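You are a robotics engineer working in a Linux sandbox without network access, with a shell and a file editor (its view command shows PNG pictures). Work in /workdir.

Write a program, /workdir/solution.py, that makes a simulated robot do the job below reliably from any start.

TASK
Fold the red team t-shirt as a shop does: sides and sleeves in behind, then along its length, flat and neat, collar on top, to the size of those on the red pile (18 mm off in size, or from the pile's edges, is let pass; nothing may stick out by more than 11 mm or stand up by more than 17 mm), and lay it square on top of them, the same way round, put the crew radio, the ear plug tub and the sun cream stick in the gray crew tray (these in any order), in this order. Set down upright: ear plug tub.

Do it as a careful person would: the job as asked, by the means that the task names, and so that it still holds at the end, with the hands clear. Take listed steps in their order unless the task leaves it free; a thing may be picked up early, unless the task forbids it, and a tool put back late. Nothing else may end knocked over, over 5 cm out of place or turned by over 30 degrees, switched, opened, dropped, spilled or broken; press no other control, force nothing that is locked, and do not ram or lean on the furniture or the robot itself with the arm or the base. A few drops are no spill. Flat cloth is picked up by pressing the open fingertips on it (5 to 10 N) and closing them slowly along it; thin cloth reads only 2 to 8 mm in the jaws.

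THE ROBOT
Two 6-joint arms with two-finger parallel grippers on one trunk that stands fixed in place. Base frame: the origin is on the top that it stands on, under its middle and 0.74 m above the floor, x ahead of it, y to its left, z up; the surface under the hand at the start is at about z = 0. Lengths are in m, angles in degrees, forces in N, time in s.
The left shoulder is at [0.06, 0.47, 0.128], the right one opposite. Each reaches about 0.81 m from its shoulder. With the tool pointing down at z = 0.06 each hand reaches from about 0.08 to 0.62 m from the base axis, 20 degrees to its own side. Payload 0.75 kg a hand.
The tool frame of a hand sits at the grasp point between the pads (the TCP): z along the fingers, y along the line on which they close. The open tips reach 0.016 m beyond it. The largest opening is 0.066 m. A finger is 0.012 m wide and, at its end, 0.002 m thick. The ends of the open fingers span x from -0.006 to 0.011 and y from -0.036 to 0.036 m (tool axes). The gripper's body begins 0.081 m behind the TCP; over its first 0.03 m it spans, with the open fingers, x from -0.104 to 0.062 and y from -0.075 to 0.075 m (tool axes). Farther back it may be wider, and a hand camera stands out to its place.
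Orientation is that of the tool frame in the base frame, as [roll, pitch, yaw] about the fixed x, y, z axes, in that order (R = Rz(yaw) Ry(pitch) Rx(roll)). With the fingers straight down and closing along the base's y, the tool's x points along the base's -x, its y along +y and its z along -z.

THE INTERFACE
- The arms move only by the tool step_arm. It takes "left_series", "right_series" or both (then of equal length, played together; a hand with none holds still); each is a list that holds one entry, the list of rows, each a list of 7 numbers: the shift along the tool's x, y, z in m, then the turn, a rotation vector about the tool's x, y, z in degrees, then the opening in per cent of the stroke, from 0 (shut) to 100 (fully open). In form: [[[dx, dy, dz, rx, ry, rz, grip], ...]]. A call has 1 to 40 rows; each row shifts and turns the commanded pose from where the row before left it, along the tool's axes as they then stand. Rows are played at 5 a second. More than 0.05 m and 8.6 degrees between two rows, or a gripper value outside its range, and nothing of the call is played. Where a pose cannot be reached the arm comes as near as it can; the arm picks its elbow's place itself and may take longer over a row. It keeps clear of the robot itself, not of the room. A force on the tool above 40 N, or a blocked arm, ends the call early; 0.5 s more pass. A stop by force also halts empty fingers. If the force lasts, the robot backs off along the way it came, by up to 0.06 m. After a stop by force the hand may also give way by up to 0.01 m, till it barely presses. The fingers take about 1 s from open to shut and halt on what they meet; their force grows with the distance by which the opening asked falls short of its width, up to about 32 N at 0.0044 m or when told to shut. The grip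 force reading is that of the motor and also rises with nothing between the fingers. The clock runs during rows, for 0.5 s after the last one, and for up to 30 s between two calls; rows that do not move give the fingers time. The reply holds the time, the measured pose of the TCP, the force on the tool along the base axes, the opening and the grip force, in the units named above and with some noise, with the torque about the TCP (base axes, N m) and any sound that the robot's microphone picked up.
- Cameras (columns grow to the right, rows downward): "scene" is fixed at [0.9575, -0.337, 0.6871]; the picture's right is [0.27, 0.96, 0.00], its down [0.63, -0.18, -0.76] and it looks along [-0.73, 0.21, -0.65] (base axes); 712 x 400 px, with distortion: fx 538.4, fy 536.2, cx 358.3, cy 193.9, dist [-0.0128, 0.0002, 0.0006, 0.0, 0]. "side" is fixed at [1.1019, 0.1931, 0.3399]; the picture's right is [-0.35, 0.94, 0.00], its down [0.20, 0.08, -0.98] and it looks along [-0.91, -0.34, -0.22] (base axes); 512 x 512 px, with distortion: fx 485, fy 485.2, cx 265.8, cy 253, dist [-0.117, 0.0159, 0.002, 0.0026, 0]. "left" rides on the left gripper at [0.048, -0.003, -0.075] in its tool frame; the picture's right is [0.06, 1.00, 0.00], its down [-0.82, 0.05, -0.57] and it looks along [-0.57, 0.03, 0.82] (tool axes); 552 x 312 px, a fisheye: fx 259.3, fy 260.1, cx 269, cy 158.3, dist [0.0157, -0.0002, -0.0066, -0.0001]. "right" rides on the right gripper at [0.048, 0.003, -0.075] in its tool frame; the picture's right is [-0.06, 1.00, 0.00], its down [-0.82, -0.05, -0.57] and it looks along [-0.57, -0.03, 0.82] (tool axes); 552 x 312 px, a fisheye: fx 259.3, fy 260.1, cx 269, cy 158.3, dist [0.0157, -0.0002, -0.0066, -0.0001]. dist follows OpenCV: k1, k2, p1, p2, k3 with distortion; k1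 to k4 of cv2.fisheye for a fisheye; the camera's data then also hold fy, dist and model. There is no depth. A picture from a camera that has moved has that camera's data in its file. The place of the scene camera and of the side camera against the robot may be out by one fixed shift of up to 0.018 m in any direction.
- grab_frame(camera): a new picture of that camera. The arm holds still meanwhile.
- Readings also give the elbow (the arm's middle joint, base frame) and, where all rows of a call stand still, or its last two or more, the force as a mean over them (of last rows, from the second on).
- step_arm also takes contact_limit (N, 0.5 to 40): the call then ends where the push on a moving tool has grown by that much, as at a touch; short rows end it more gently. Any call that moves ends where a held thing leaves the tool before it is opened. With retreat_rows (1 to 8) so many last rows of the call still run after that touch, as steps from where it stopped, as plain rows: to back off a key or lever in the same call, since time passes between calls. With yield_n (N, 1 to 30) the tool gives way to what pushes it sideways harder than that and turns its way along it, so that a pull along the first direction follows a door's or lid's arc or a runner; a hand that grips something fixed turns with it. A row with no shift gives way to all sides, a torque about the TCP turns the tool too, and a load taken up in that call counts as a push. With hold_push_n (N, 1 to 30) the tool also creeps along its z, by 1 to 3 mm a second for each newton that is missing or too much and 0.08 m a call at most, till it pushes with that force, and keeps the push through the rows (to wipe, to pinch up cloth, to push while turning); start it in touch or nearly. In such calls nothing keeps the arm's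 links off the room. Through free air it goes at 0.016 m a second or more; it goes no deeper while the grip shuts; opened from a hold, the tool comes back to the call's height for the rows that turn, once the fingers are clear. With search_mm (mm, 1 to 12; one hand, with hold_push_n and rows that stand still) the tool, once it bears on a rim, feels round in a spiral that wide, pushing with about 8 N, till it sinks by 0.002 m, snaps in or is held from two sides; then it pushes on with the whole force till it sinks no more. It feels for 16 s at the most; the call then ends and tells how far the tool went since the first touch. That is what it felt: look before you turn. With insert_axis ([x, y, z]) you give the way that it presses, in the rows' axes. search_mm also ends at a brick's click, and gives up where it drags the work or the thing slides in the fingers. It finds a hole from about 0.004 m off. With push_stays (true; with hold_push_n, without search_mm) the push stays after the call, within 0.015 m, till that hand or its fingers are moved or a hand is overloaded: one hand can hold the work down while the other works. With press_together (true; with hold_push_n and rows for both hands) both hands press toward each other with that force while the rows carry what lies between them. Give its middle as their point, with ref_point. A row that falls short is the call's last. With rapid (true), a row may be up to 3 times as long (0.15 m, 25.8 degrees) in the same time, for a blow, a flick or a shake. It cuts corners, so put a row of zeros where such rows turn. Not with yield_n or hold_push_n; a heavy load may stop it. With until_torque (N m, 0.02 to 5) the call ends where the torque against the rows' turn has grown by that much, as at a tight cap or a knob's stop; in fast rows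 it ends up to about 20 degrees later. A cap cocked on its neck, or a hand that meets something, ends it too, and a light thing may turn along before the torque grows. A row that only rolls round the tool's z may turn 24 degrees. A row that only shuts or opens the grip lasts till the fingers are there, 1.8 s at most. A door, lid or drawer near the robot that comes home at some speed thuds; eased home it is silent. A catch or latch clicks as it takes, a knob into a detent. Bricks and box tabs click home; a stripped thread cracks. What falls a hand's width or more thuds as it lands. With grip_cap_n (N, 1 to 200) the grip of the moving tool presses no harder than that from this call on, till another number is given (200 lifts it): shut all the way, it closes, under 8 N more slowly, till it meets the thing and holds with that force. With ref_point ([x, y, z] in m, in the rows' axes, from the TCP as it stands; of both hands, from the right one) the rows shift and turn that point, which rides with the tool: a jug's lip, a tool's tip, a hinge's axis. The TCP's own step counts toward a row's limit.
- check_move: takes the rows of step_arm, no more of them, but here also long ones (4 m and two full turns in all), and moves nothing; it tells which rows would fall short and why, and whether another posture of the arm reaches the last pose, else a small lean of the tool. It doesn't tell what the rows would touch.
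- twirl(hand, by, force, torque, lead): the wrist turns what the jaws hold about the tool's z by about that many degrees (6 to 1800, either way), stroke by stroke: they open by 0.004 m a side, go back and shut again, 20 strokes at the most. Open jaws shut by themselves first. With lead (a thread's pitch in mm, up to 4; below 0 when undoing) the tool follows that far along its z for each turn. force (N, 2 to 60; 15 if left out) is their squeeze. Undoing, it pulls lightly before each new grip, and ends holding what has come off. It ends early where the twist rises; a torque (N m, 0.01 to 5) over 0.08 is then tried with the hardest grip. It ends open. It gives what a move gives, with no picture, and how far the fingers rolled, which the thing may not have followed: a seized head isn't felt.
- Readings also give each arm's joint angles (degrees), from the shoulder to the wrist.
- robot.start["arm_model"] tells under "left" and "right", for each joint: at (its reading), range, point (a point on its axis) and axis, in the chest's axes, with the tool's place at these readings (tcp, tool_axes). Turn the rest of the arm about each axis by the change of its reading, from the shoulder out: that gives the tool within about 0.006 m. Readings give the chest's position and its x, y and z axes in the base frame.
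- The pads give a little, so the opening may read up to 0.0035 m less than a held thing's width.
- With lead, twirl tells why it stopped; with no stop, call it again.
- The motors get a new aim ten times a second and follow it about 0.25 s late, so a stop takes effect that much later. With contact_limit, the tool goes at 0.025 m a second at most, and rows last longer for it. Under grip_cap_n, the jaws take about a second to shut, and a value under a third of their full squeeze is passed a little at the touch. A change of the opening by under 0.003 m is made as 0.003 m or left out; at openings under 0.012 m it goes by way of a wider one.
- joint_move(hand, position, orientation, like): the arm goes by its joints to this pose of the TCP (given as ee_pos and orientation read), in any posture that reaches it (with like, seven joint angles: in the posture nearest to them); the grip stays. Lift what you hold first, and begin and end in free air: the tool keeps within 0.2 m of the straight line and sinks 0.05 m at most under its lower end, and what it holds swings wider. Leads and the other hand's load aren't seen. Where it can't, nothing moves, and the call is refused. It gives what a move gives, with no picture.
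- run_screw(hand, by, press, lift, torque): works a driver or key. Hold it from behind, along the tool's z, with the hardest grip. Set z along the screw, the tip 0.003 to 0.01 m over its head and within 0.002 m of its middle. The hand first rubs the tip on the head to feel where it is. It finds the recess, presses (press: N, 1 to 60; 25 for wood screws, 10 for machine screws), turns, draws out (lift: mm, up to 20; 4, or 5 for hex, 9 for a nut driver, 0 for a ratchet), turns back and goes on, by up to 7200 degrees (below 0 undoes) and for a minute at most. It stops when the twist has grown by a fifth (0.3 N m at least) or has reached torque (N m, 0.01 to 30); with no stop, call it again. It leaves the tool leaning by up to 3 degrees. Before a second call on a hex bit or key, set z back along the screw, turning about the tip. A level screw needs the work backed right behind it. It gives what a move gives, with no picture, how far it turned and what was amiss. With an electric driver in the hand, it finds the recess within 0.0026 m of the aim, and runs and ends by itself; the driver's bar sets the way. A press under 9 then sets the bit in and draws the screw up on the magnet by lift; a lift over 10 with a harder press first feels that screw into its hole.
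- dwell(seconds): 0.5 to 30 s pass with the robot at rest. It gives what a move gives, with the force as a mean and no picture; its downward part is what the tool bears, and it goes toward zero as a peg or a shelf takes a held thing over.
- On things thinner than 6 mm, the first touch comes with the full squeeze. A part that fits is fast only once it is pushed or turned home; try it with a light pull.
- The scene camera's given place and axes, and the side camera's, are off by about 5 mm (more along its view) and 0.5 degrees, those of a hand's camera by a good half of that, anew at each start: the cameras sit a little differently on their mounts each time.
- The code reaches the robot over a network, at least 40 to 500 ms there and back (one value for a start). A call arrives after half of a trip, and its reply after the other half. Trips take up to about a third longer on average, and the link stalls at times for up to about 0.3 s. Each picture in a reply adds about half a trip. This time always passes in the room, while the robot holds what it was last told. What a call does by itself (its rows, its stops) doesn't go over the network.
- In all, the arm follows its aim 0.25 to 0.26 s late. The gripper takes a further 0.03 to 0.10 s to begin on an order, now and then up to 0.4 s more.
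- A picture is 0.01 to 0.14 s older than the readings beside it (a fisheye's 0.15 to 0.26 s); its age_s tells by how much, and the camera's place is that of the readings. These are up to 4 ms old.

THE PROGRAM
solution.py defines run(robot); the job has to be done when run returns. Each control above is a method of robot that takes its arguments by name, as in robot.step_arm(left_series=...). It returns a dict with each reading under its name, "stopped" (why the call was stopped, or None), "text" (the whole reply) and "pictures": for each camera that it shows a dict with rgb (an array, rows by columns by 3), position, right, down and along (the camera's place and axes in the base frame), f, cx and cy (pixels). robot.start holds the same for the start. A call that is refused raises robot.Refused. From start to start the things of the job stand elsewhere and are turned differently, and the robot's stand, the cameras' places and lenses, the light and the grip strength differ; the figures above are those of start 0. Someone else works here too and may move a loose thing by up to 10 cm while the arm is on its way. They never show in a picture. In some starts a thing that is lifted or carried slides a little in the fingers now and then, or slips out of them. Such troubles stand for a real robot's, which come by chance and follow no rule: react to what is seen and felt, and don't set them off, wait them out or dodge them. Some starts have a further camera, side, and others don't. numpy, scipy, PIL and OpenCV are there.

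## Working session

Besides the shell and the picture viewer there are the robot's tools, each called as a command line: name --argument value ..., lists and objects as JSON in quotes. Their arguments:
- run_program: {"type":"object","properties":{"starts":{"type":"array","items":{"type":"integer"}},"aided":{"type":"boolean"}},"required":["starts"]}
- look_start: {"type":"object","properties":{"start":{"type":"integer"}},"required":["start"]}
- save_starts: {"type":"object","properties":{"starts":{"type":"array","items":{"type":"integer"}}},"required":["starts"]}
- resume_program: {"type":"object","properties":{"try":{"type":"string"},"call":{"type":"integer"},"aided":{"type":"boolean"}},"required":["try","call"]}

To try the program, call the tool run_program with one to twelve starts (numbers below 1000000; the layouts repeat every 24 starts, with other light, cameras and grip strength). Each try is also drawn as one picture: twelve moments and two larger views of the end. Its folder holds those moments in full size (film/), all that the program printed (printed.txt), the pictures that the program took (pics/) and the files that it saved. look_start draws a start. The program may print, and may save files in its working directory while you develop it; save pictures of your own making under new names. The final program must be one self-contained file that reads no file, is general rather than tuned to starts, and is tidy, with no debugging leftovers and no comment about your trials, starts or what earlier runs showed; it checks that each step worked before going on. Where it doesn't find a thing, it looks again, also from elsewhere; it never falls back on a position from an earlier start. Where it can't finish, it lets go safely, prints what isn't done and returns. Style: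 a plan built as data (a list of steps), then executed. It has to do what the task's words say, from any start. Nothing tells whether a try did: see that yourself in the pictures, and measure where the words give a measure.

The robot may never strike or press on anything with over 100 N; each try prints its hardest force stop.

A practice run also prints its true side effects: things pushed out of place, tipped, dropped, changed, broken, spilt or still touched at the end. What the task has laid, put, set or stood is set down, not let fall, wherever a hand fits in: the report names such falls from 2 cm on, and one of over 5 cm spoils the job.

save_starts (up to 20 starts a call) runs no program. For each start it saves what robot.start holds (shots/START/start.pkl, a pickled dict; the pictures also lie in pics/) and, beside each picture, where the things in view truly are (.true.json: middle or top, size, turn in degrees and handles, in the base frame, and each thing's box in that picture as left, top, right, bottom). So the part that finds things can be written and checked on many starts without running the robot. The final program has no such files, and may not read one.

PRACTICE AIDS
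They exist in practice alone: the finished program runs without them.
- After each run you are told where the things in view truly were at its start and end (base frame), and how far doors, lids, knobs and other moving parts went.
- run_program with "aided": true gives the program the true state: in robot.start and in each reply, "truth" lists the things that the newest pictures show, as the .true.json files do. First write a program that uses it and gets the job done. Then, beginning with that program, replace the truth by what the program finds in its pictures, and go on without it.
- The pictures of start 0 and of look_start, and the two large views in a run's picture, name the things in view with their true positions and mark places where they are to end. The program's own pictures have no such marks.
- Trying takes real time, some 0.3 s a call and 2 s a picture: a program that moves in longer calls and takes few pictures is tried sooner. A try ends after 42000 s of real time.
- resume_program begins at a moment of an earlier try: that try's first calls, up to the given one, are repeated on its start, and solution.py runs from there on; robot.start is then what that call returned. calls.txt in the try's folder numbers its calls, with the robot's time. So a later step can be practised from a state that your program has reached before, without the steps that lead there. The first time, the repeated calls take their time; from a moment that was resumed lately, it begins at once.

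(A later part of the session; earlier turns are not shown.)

View /workdir/view/a.png

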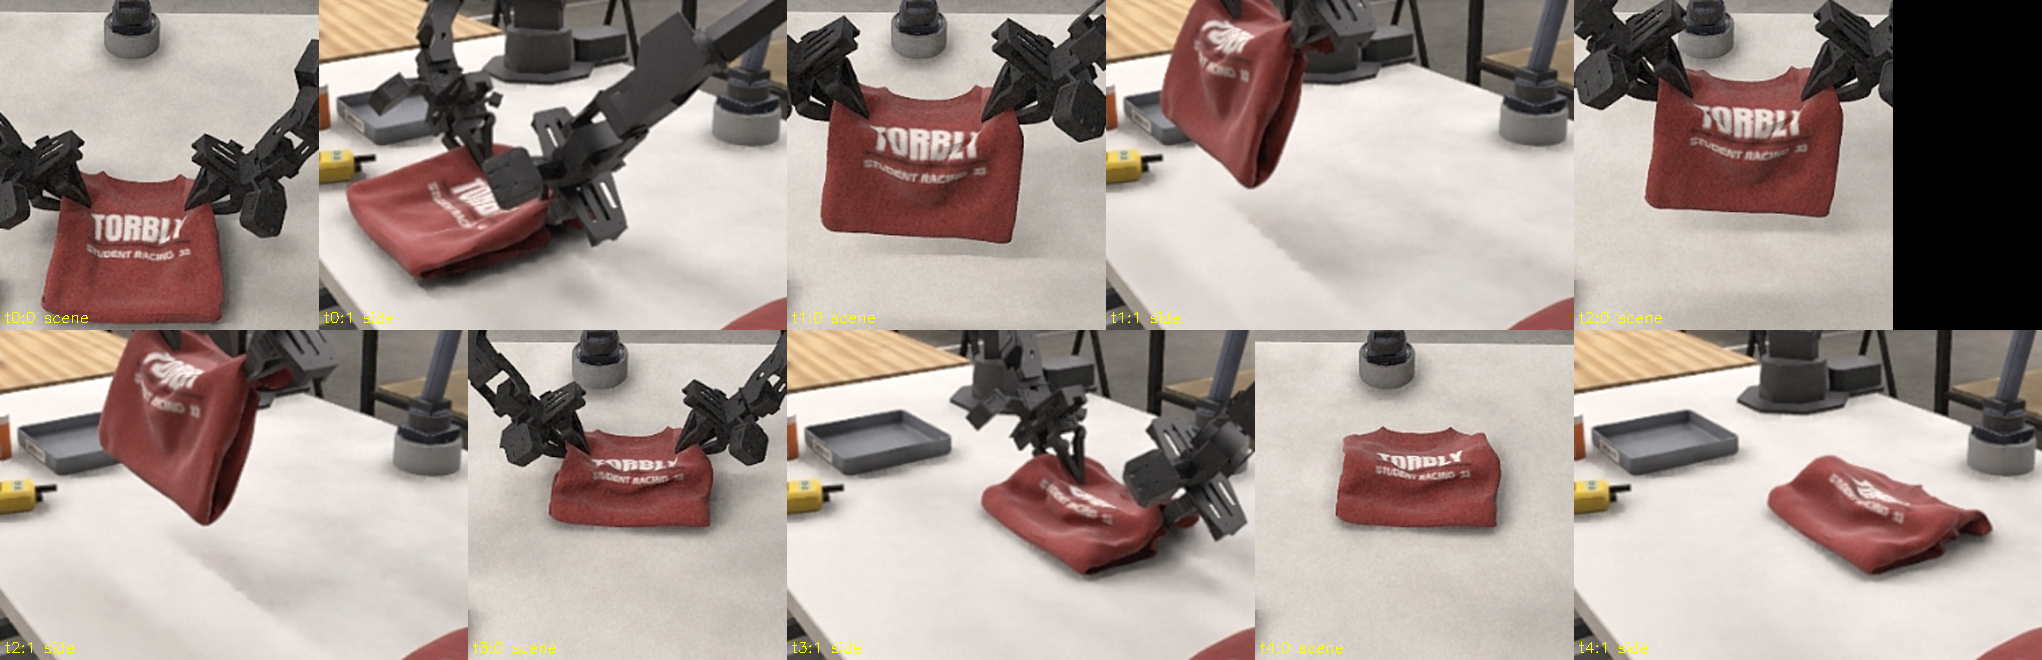

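```bash
cd /workdir && ls src dev runs | head -120
```

```text
dev:
a1.py
a2.py
a3.pkl
a3.py
a4.py
a5.py
a6.py
a7.py
a8.py
b.sh
cam.py
dbg.py
e1.py
e10.py
e11.py
e12.py
e13.py
e14.py
e15.py
e16.py
e17.py
e18.py
e19.py
e2.py
e20.py
e21.py
e22.py
e23.py
e3.py
e4.py
e5.py
e6.py
e7.py
e8.py
e9.py
fold_common.py
kin.py
lib0.py
mont.py
sv.py
truth.py
two.py

runs:
003_start19
004_start19
005_start15
005_start6
006_start15
007_start10
007_start15
007_start2
008_start15
008_start2
009_start15
010_start15
011_start15
012_start15
013_start15
014_start15
015_start15
016_start15
017_start15
018_start15
019_start15
020_start15
021_start15
022_start15
023_start15
024_start15
025_start15
026_start15
027_start15
028_start15

src:
00_head.py
10_geometry.py
20_arm.py
30_vision.py
40_calibrate.py
```

```bash
cd /workdir && cat src/00_head.py src/10_geometry.py src/20_arm.py
```

```text
"""Fold the team t-shirt, lay it on the pile and put the crew's things in the tray."""
from collections import namedtuple
from dataclasses import dataclass

import cv2
import numpy as np
from scipy import ndimage
from scipy.spatial.transform import Rotation

HANDS = ("left", "right")
UP = np.array([0.0, 0.0, 1.0])


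class Failed(Exception):
    """A step did not work."""


# ---------------------------------------------------------------- geometry

def turn(vector):
    """Rotation matrix of a rotation vector in degrees."""
    return cv2.Rodrigues(np.radians(np.asarray(vector, float)))[0]


def turn_of(matrix):
    """Rotation vector in degrees of a rotation matrix."""
    return Rotation.from_matrix(matrix).as_rotvec(degrees=True)


def heading(yaw):
    """Level unit vector that points yaw degrees to the left of straight ahead."""
    return np.array([np.cos(np.radians(yaw)), np.sin(np.radians(yaw)), 0.0])


def unit(vector):
    return vector / (np.linalg.norm(vector, axis=-1, keepdims=True) + 1e-12)


def tool_axes(yaw=0.0, lean=0.0, roll=0.0):
    """Fingers down and the camera facing yaw; the tips lean ahead of it and roll to its left."""
    return turn(UP * yaw) @ turn([roll, 0, 0]) @ turn([0, -lean, 0]) @ np.diag([-1.0, 1.0, -1.0])


@dataclass
class Frame:
    """A place and a direction on the table: u runs along yaw, v to its left."""
    x: float
    y: float
    yaw: float

    def at(self, u, v, z=0.0):
        return np.array([self.x, self.y, z]) + u * heading(self.yaw) + v * heading(self.yaw + 90)

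    def to_table(self, points):
        return np.asarray(points) @ turn(UP * self.yaw)[:2, :2].T + [self.x, self.y]

    def to_own(self, points):
        return (np.asarray(points)[..., :2] - [self.x, self.y]) @ turn(UP * self.yaw)[:2, :2]


def nearest_side(points, polygon):
    """For each point the index of the polygon's nearest side and the distance to it."""
    sides = np.roll(polygon, -1, 0) - polygon
    offsets = points[:, None] - polygon[None]
    along = np.clip((offsets * sides).sum(-1) / (sides ** 2).sum(-1), 0, 1)
    distances = np.linalg.norm(offsets - along[..., None] * sides, axis=-1)
    return distances.argmin(1), distances.min(1)


def robust_fit(residuals_for, start, spread, scales):
    """Gauss-Newton fit with a Cauchy loss, held to start by a prior of the given spread.

    residuals_for(x) pairs up the data at x and returns the residual function for these pairs.
    """
    x, spread = np.array(start, float), np.asarray(spread, float)
    for scale in scales:
        residuals = residuals_for(x)
        r = residuals(x)
        jacobian = np.stack([(residuals(x + step) - r) * 1e3 for step in np.diag(spread * 1e-3)], 1)
        weighted = jacobian.T / (1 + (r / scale) ** 2) / max(scale, 1.0) ** 2
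        x -= spread * np.linalg.solve(weighted @ jacobian + np.eye(len(x)), weighted @ r + (x - start) / spread)
    return x, residuals_for(x)(x)


# ---------------------------------------------------------------- arms

UPPER_ARM, ELBOW_OFFSET, FOREARM, HAND = 0.306, 11.31, 0.300, 0.200
TIP = 0.016                     # fingertips beyond the TCP
STROKE = 0.066
WRIST_REACH = 0.590             # from the shoulder, short of a stretched arm
ROW_TIME, ROW_SHIFT, ROW_TURN, ROWS_PER_CALL = 0.2, 0.049, 8.4, 40

# Where a hand is to be: the point between the fingertips, the tool's axes, the opening.
Pose = namedtuple("Pose", "tip axes opening", defaults=(None, None, None))


class Arm:
    """One arm: its kinematics, the errors of its readings, and the sag and friction of its joints."""

    # Joint offsets (degrees), shift of the base, shift and turn of the camera on its mount.
    ERROR_SPREAD = np.array([0.7, 0.4, 0.5, 2, 2, 4, 0.005, 0.002, 0.002, 0.002, 0.002, 0.002, 0.3, 0.3, 0.3])

    def __init__(self, name):
        self.name = name
        self.side = 1 if name == "left" else -1
        self.shoulder = np.array([0.06, 0.47 * self.side, 0.128])
        self.errors = np.zeros(len(self.ERROR_SPREAD))
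        self.aim = None             # the TCP pose that the robot was last told
        self.pose = None            # the true pose that this aim is meant to give
        self.trend = np.zeros(6)    # the way in which each joint last moved, -1 to 1

    def forward(self, q):
        """TCP and tool axes for joint angles in degrees."""
        waist = turn(UP * q[0])
        forearm = waist @ turn([0, q[1] + q[2], 0])
        axes = forearm @ turn(UP * q[3]) @ turn([0, q[4], 0]) @ turn(UP * q[5])
        upper = waist @ turn([0, q[1] + ELBOW_OFFSET, 0])
        return self.shoulder + UPPER_ARM * upper[:, 2] + FOREARM * forearm[:, 2] + HAND * axes[:, 2], axes

    def inverse(self, tcp, axes):
        wrist = tcp - HAND * axes[:, 2] - self.shoulder
        bend = np.arccos(np.clip((wrist @ wrist - UPPER_ARM ** 2 - FOREARM ** 2) / (2 * UPPER_ARM * FOREARM), -1, 1))
        upper = (np.arctan2(np.hypot(*wrist[:2]), wrist[2])
                 - np.arctan2(FOREARM * np.sin(bend), UPPER_ARM + FOREARM * np.cos(bend)))
        waist, upper, bend = np.degrees([np.arctan2(wrist[1], wrist[0]), upper, bend])
        m = (turn(UP * waist) @ turn([0, upper + bend, 0])).T @ axes
        wrist_angles = np.arctan2(m[1, 2], m[0, 2]), np.arccos(np.clip(m[2, 2], -1, 1)), np.arctan2(m[2, 1], -m[2, 0])
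        return np.array([waist, upper - ELBOW_OFFSET, bend + ELBOW_OFFSET, *np.degrees(wrist_angles)])

    def read(self, reply):
        """TCP and tool axes as the motors tell them."""
        return (np.array(reply[self.name + "_ee_pos"]),
                Rotation.from_euler("xyz", reply[self.name + "_orientation"], degrees=True).as_matrix())

    def true_tcp(self, q, errors=None):
        errors = self.errors if errors is None else errors
        tcp, axes = self.forward(q + errors[:6])
        return tcp + errors[6:9], axes

    def true_pose(self, reply):
        tcp, axes = self.true_tcp(self.inverse(*self.read(reply)))
        return Pose(tcp + TIP * axes[:, 2], axes, reply[self.name + "_width"])

    def joints_for(self, pose):
        return self.inverse(pose.tip - TIP * pose.axes[:, 2] - self.errors[6:9], pose.axes) - self.errors[:6]

    def stretch(self, tip, axes):
        return np.linalg.norm(tip - (TIP + HAND) * axes[:, 2] - self.errors[6:9] - self.shoulder)

    def within_reach(self, pose):
        """The pose, tilted about the fingertips just as far as it takes to reach it."""
        axes, outward = pose.axes, unit(pose.tip - self.shoulder)
        for _ in range(360):
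            if self.stretch(pose.tip, axes) <= WRIST_REACH:
                return pose._replace(axes=axes)
            axes = turn(0.25 * unit(np.cross(axes[:, 2], outward))) @ axes
        raise Failed(f"the {self.name} hand cannot reach {np.round(pose.tip, 2)}")

    def aim_for(self, q):
        """The TCP pose to command so that the joints come to rest at q despite sag and friction."""
        upper, forearm = np.sin(np.radians([q[1] + ELBOW_OFFSET, q[1] + q[2]]))
        direction = self.forward(q)[1][:, 2]
        ahead, aside = direction @ heading(q[0]), direction @ heading(q[0] + 90)
        sag = np.array([0, 0.16 + 0.8 * upper + 0.63 * forearm + 0.18 * ahead, 0.28 * forearm + 0.2 * ahead,
                        -0.45 * aside * forearm, 0, 0])
        friction = np.array([0.07, 0.12 + 0.5 * abs(sag[1]), 0.28 + 0.3 * abs(sag[2]), 0.13, 0.18, 0.14])
        return self.forward(q - sag + friction * self.trend)

    def row_to(self, pose, stride=1):
        """The step_arm row that leads to pose; the arm's state is carried on to it."""
        q = self.joints_for(pose)
        self.trend = np.clip(self.trend + (q - self.joints_for(self.pose)) / 0.1, -1, 1)
        tcp, axes = self.aim_for(q)
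        shift, rotation = self.aim[1].T @ (tcp - self.aim[0]), turn_of(self.aim[1].T @ axes)
        shift *= min(1.0, stride * ROW_SHIFT / (np.linalg.norm(shift) + 1e-12))
        rotation *= min(1.0, stride * ROW_TURN / (np.linalg.norm(rotation) + 1e-12))
        self.aim, self.pose = (self.aim[0] + self.aim[1] @ shift, self.aim[1] @ turn(rotation)), pose
        return [float(value) for value in (*shift, *rotation, np.clip(100 * pose.opening / STROKE, 0, 100))]


def between(a, b, share):
    return Pose(a.tip + share * (b.tip - a.tip), a.axes @ turn(share * turn_of(a.axes.T @ b.axes)), b.opening)


class Rig:
    """The robot, moved by true fingertip poses in the base frame."""

    def __init__(self, robot):
        self.robot = robot
        self.reply = robot.start
        self.arms = {name: Arm(name) for name in HANDS}
        self.scene_errors = np.zeros(6)
        for arm in self.arms.values():
            self.take_reading_as_aim(arm)

    def take_reading_as_aim(self, arm):
        opening = arm.pose.opening if arm.pose else self.width(arm.name)
        arm.aim, arm.trend = arm.read(self.reply), np.zeros(6)
        arm.pose = arm.true_pose(self.reply)._replace(opening=opening)

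    def where(self, hand):
        return self.arms[hand].true_pose(self.reply)

    def width(self, hand):
        return self.reply[hand + "_width"]

    def jump(self, hand, pose):
        """Go through free air by the joints, which also makes the commanded pose known exactly."""
        arm = self.arms[hand]
        tcp, axes = arm.forward(arm.joints_for(pose))
        angles = Rotation.from_matrix(axes).as_euler("xyz", degrees=True)
        self.reply = self.robot.joint_move(hand=hand, position=tcp.tolist(), orientation=angles.tolist())
        arm.aim, arm.pose, arm.trend = (tcp, axes), pose._replace(opening=arm.pose.opening), np.zeros(6)
        if self.reply["stopped"]:
            self.take_reading_as_aim(arm)
            raise Failed(f"the {hand} arm was stopped: {self.reply['stopped']}")

    def route(self, ways, speed=0.15, turn_speed=35.0, rest=0, start=None):
        """One pose a row for each hand, straight from way point to way point, the hands in step.

        What a way point leaves out stays as it was.
        """
        rows = {hand: [start[hand][-1] if start else self.arms[hand].pose] for hand in ways}
        for points in zip(*ways.values()):
            legs = {hand: (rows[hand][-1], Pose(*(old if new is None else new
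                                                  for old, new in zip(rows[hand][-1], point))))
                    for hand, point in zip(ways, points)}
            seconds = max(max(np.linalg.norm(b.tip - a.tip) / speed,
                              np.linalg.norm(turn_of(a.axes.T @ b.axes)) / turn_speed) for a, b in legs.values())
            count = max(1, int(np.ceil(seconds / ROW_TIME - 0.01)))
            for hand, (a, b) in legs.items():
                rows[hand] += [between(a, b, (i + 1) / count) for i in range(count)]
        return {hand: (start[hand] if start else []) + poses[1:] + poses[-1:] * rest for hand, poses in rows.items()}

    def play(self, rows, **options):
        """Play one pose a row. Returns why the robot stopped, or None."""
        rows = {hand: [self.arms[hand].within_reach(pose) for pose in poses] for hand, poses in rows.items()}
        for first in range(0, len(next(iter(rows.values()))), ROWS_PER_CALL):
            series = {hand + "_series": [[self.arms[hand].row_to(pose, 3 if options.get("rapid") else 1)
                                          for pose in poses[first:first + ROWS_PER_CALL]]]
                      for hand, poses in rows.items()}
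            self.reply = self.robot.step_arm(**series, **options)
            stopped = self.reply["stopped"] or ("out of reach" if "out of reach" in self.reply["text"] else None)
            if stopped:
                for hand in rows:
                    self.take_reading_as_aim(self.arms[hand])
                return stopped
        return None

    def run(self, rows, **options):
        stopped = self.play(rows, **options)
        if stopped:
            raise Failed(f"the move ended early: {stopped}")

    def move(self, ways, **pace):
        self.run(self.route(ways, **pace))

    def look(self, camera):
        picture = self.robot.grab_frame(camera=camera)["pictures"][camera]
        return View(self, camera, picture)
```

```bash
cd /workdir && cat src/30_vision.py src/40_calibrate.py
```

```text
# ---------------------------------------------------------------- pictures

class View:
    """A picture with its camera, whose place is corrected by what is known of the errors."""

    def __init__(self, rig, camera, picture):
        self.rig, self.camera, self.picture = rig, camera, picture
        self.rgb = cv2.GaussianBlur(picture["rgb"].astype(np.float32), (0, 0), 0.8)
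        self.given = (np.asarray(picture["position"], float),
                      np.column_stack([picture["right"], picture["down"], picture["along"]]))
        if camera in HANDS:
            arm = rig.arms[camera]
            tcp, axes = arm.read(rig.reply)
            self.joints = arm.inverse(tcp, axes)
            self.given = axes.T @ (self.given[0] - tcp), axes.T @ self.given[1]
        self.focal = np.array([picture["f"], picture.get("fy", picture["f"])])
        self.centre = np.array([picture["cx"], picture["cy"]])
        self.lens = np.asarray(picture.get("dist", np.zeros(5)), float)
        self.fisheye = picture.get("model") == "fisheye"

    def place(self, errors=None):
        """The camera's true position and axes."""
        position, axes = self.given
        if self.camera not in HANDS:
            errors = self.rig.scene_errors if errors is None else errors
            return position + errors[:3], axes @ turn(errors[3:])
        arm = self.rig.arms[self.camera]
        errors = arm.errors if errors is None else errors
        tcp, tool = arm.true_tcp(self.joints, errors)
        return tcp + tool @ (position + errors[9:12]), tool @ turn(errors[12:15]) @ axes

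    def rays(self, pixels):
        """Unit rays through pixels, in the camera's axes."""
        flat = (np.asarray(pixels, float).reshape(-1, 2) - self.centre) / self.focal
        if not len(flat):
            return np.zeros((0, 3))
        if not self.fisheye:
            flat = cv2.undistortPoints(flat[:, None], np.eye(3), self.lens)[:, 0]
            return unit(np.c_[flat, np.ones(len(flat))])
        angle = radius = np.linalg.norm(flat, axis=1)
        for _ in range(6):
            angle = radius / np.polyval([*self.lens[3::-1], 1], angle ** 2)
        return np.c_[unit(flat) * np.sin(angle)[:, None], np.cos(angle)]

    def pixels(self, points):
        """Pixels of points in the base frame; far outside the picture for those behind the camera."""
        position, axes = self.place()
        own = (np.asarray(points, float) - position) @ axes
        angle = np.arctan2(np.linalg.norm(own[..., :2], axis=-1), own[..., 2])[..., None]
        if self.fisheye:
            flat = unit(own[..., :2]) * angle * np.polyval([*self.lens[3::-1], 1], angle ** 2)
        else:
            k1, k2, p1, p2, k3 = self.lens
            a, b = np.moveaxis(own[..., :2] / np.maximum(own[..., 2:], 1e-3), -1, 0)
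            r2 = a * a + b * b
            gain = np.polyval([k3, k2, k1, 1], r2)
            flat = np.stack([a * gain + 2 * p1 * a * b + p2 * (r2 + 2 * a * a),
                             b * gain + 2 * p2 * a * b + p1 * (r2 + 2 * b * b)], -1)
        return np.where(angle < (1.3 if self.fisheye else 0.85), flat * self.focal + self.centre, -1e4)

    def on_level(self, rays, z, errors=None):
        """Where rays meet the level z."""
        position, axes = self.place(errors)
        rays = rays @ axes.T
        return position[:2] + rays[:, :2] * ((z - position[2]) / np.minimum(rays[:, 2], -0.02))[:, None]

    def sample(self, image, points):
        """Values of an image of this view at points of the base frame; 0 outside it."""
        pixels = self.pixels(points).astype(np.float32)
        return cv2.remap(image.astype(np.float32), pixels[..., 0], pixels[..., 1], cv2.INTER_LINEAR)

    def red(self):
        r, g, b = np.moveaxis(self.rgb, -1, 0)
        return ndimage.binary_opening((r - g > 0.2 * (r + g + 20)) & (r > 35) & (g - b < 0.25 * (r - g)))

    def pale(self):
        return (self.rgb.min(-1) > 75) & (self.rgb.min(-1) > 0.75 * self.rgb.max(-1))

    def cloth_edge(self):
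        """Pixels, to a fraction, where red cloth ends against the pale table."""
        mask = ndimage.binary_fill_holes(self.red())
        contours = cv2.findContours(mask.astype(np.uint8), cv2.RETR_EXTERNAL, cv2.CHAIN_APPROX_NONE)[0]
        pixels = np.vstack([np.zeros((0, 2), int)] + [c[:, 0] for c in contours if len(c) > 60])
        slope = np.gradient(cv2.GaussianBlur(mask.astype(np.float32), (0, 0), 2.0))
        outward = -unit(np.stack(slope[::-1], -1)[pixels[:, 1], pixels[:, 0]])
        steps = np.arange(-5, 6.01, 0.25)
        across = pixels[:, None] + steps[:, None] * outward[:, None]
        green = ndimage.map_coordinates(self.rgb[..., 1], [across[..., 1], across[..., 0]], order=1)
        inside, outside = green[:, :8], green[:, -10:]
        clear = ((outside.mean(1) > np.maximum(70, 1.7 * inside.mean(1))) & (inside.min(1) > 0)
                 & (outside.min(1) > 0.8 * outside.mean(1)))
        rise = np.gradient(green, axis=1)
        rise = np.maximum(rise - 0.5 * rise.max(1, keepdims=True), 0)
        return (pixels + outward * ((rise * steps).sum(1) / (rise.sum(1) + 1e-9))[:, None])[clear]


def table_grid(x_range, y_range, step, z):
    x, y = np.meshgrid(np.arange(*x_range, step), np.arange(*y_range, step), indexing="ij")
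    return np.stack([x, y, np.full_like(x, z)], -1)


# ---------------------------------------------------------------- the open shirt, and calibration on it

# The shirt's pattern: u from the collar's tips to the hem, v across; one half, then mirrored.
HALF_PATTERN = np.array([(0.0175, 0), (0.0155, 0.0241), (0.0088, 0.0469), (0, 0.0573), (0.0125, 0.0705),
                         (0.0503, 0.1688), (0.1198, 0.2854), (0.2239, 0.2199), (0.2067, 0.182), (0.5036, 0.182)])
PATTERN = np.vstack([HALF_PATTERN, (HALF_PATTERN * [1, -1])[:0:-1]])
SHIRT_LENGTH, SHIRT_HALF_WIDTH = HALF_PATTERN[-1]
CLOTH_Z = 0.003

# Looks at the open shirt for the left hand, mirrored for the right: u, v, height, yaw, lean, roll.
CALIBRATION_LOOKS = [(0.10, 0.14, 0.22, 0, -15, 0), (0.16, 0.20, 0.13, 35, 0, 0), (0.05, 0.06, 0.08, 0, 0, 0),
                     (0.16, 0.16, 0.12, -40, 0, 22), (0.26, 0.20, 0.17, -85, 0, 0), (0.36, 0.22, 0.10, -110, 10, 0),
                     (0.38, 0.16, 0.09, -20, 15, -20), (0.30, 0.14, 0.18, 10, 5, 0)]


def rest_pose(hand):
    return Pose(np.array([0.24, 0.36 if hand == "left" else -0.36, 0.24]), tool_axes(), STROKE)


def match_open_shirt(views):
    """The rough place of the open shirt, and the share of its pattern that is seen to be red."""
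    step, corner = 0.005, np.array([-0.1, -0.7])
    grid = table_grid((corner[0], 0.9), (corner[1], 0.7), step, CLOTH_Z)
    evidence = np.clip(sum(view.sample(view.red() * 1.0 - view.pale(), grid) for view in views), -1, 1)
    best = (-np.inf, None)
    for yaw in range(-30, 31, 3):
        outline = Frame(0.15, 0.42, yaw).to_table(PATTERN) / step
        inside = cv2.fillPoly(np.zeros((155, 168), np.uint8), [np.round(outline[:, ::-1]).astype(np.int32)], 1)
        template = 2.0 * inside - cv2.dilate(inside, np.ones((9, 9), np.uint8))
        scores = cv2.matchTemplate(evidence, template.astype(np.float32), cv2.TM_CCORR) / np.abs(template).sum()
        place = corner + step * np.array(np.unravel_index(scores.argmax(), scores.shape)) + [0.15, 0.42]
        best = max(best, (scores.max(), Frame(*place, yaw)), key=lambda pair: pair[0])
    return best[1], best[0]


def calibrate(rig, views, shirt):
    """Fit the shirt's place and the errors of both arms and the scene camera to the shirt's outline."""
    count = len(Arm.ERROR_SPREAD)
    share = {"left": slice(3, 3 + count), "right": slice(3 + count, 3 + 2 * count), "scene": slice(3 + 2 * count, None)}
    edges = [(view, view.rays(view.cloth_edge()[::4])) for view in views]

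    def residuals_for(x):
        pairs = []
        for view, rays in edges:
            errors = x[share[view.camera]]
            own = Frame(*x[:3]).to_own(view.on_level(rays, CLOTH_Z, errors))
            side, distance = nearest_side(own, PATTERN)
            keep = (distance < 0.04) & (rays @ view.place(errors)[1][2] < -0.35)
            pairs.append((view, rays[keep], side[keep]))

        def residuals(x):
            corners = np.c_[Frame(*x[:3]).to_table(PATTERN), np.full(len(PATTERN), CLOTH_Z)]
            out = []
            for view, rays, side in pairs:
                position, axes = view.place(x[share[view.camera]])
                planes = unit(np.cross(corners - position, np.roll(corners, -1, 0) - position)) @ axes
                out.append((rays * planes[side]).sum(1) * view.focal[0])
            return np.concatenate(out)
        return residuals

    spread = np.r_[0.05, 0.05, 5, Arm.ERROR_SPREAD, Arm.ERROR_SPREAD, [0.012] * 3, [0.5] * 3]
    start = np.r_[shirt.x, shirt.y, shirt.yaw, np.zeros(len(spread) - 3)]
    x, misfit = robust_fit(residuals_for, start, spread, [16, 16, 12, 8, 8, 6, 4, 4, 3, 2, 2, 1.5, 1, 1, 0.7, 0.7, 0.7])
    if len(misfit) < 400 or np.median(np.abs(misfit)) > 0.8:
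        raise Failed("the shirt's outline does not fit the pictures")
    rig.scene_errors = x[share["scene"]]
    for arm in rig.arms.values():
        joints = arm.joints_for(arm.pose)
        arm.errors = x[share[arm.name]]
        tcp, axes = arm.true_tcp(joints)
        arm.pose = Pose(tcp + TIP * axes[:, 2], axes, arm.pose.opening)
    return Frame(*x[:3]), misfit


def find_open_shirt(rig):
    views = [rig.look("scene")]
    for hand, arm in rig.arms.items():
        rig.move({hand: [Pose(np.array([0.20, 0.18 * arm.side, 0.24]), tool_axes(-20 * arm.side, -10), STROKE)]}, rest=2)
        views.append(rig.look(hand))
        rig.move({hand: [rest_pose(hand)]})
    shirt, score = match_open_shirt(views)
    if score < 0.5:
        raise Failed("the open shirt is not to be seen")
    for hand, arm in rig.arms.items():
        for u, v, z, yaw, lean, roll in CALIBRATION_LOOKS:
            axes = tool_axes(shirt.yaw + yaw * arm.side, lean, roll * arm.side)
            rig.move({hand: [Pose(shirt.at(u, v * arm.side, z), axes)]}, rest=2)
            views.append(rig.look(hand))
        rig.move({hand: [rest_pose(hand)]})
    return calibrate(rig, views, shirt) + (views, shirt, score)
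```

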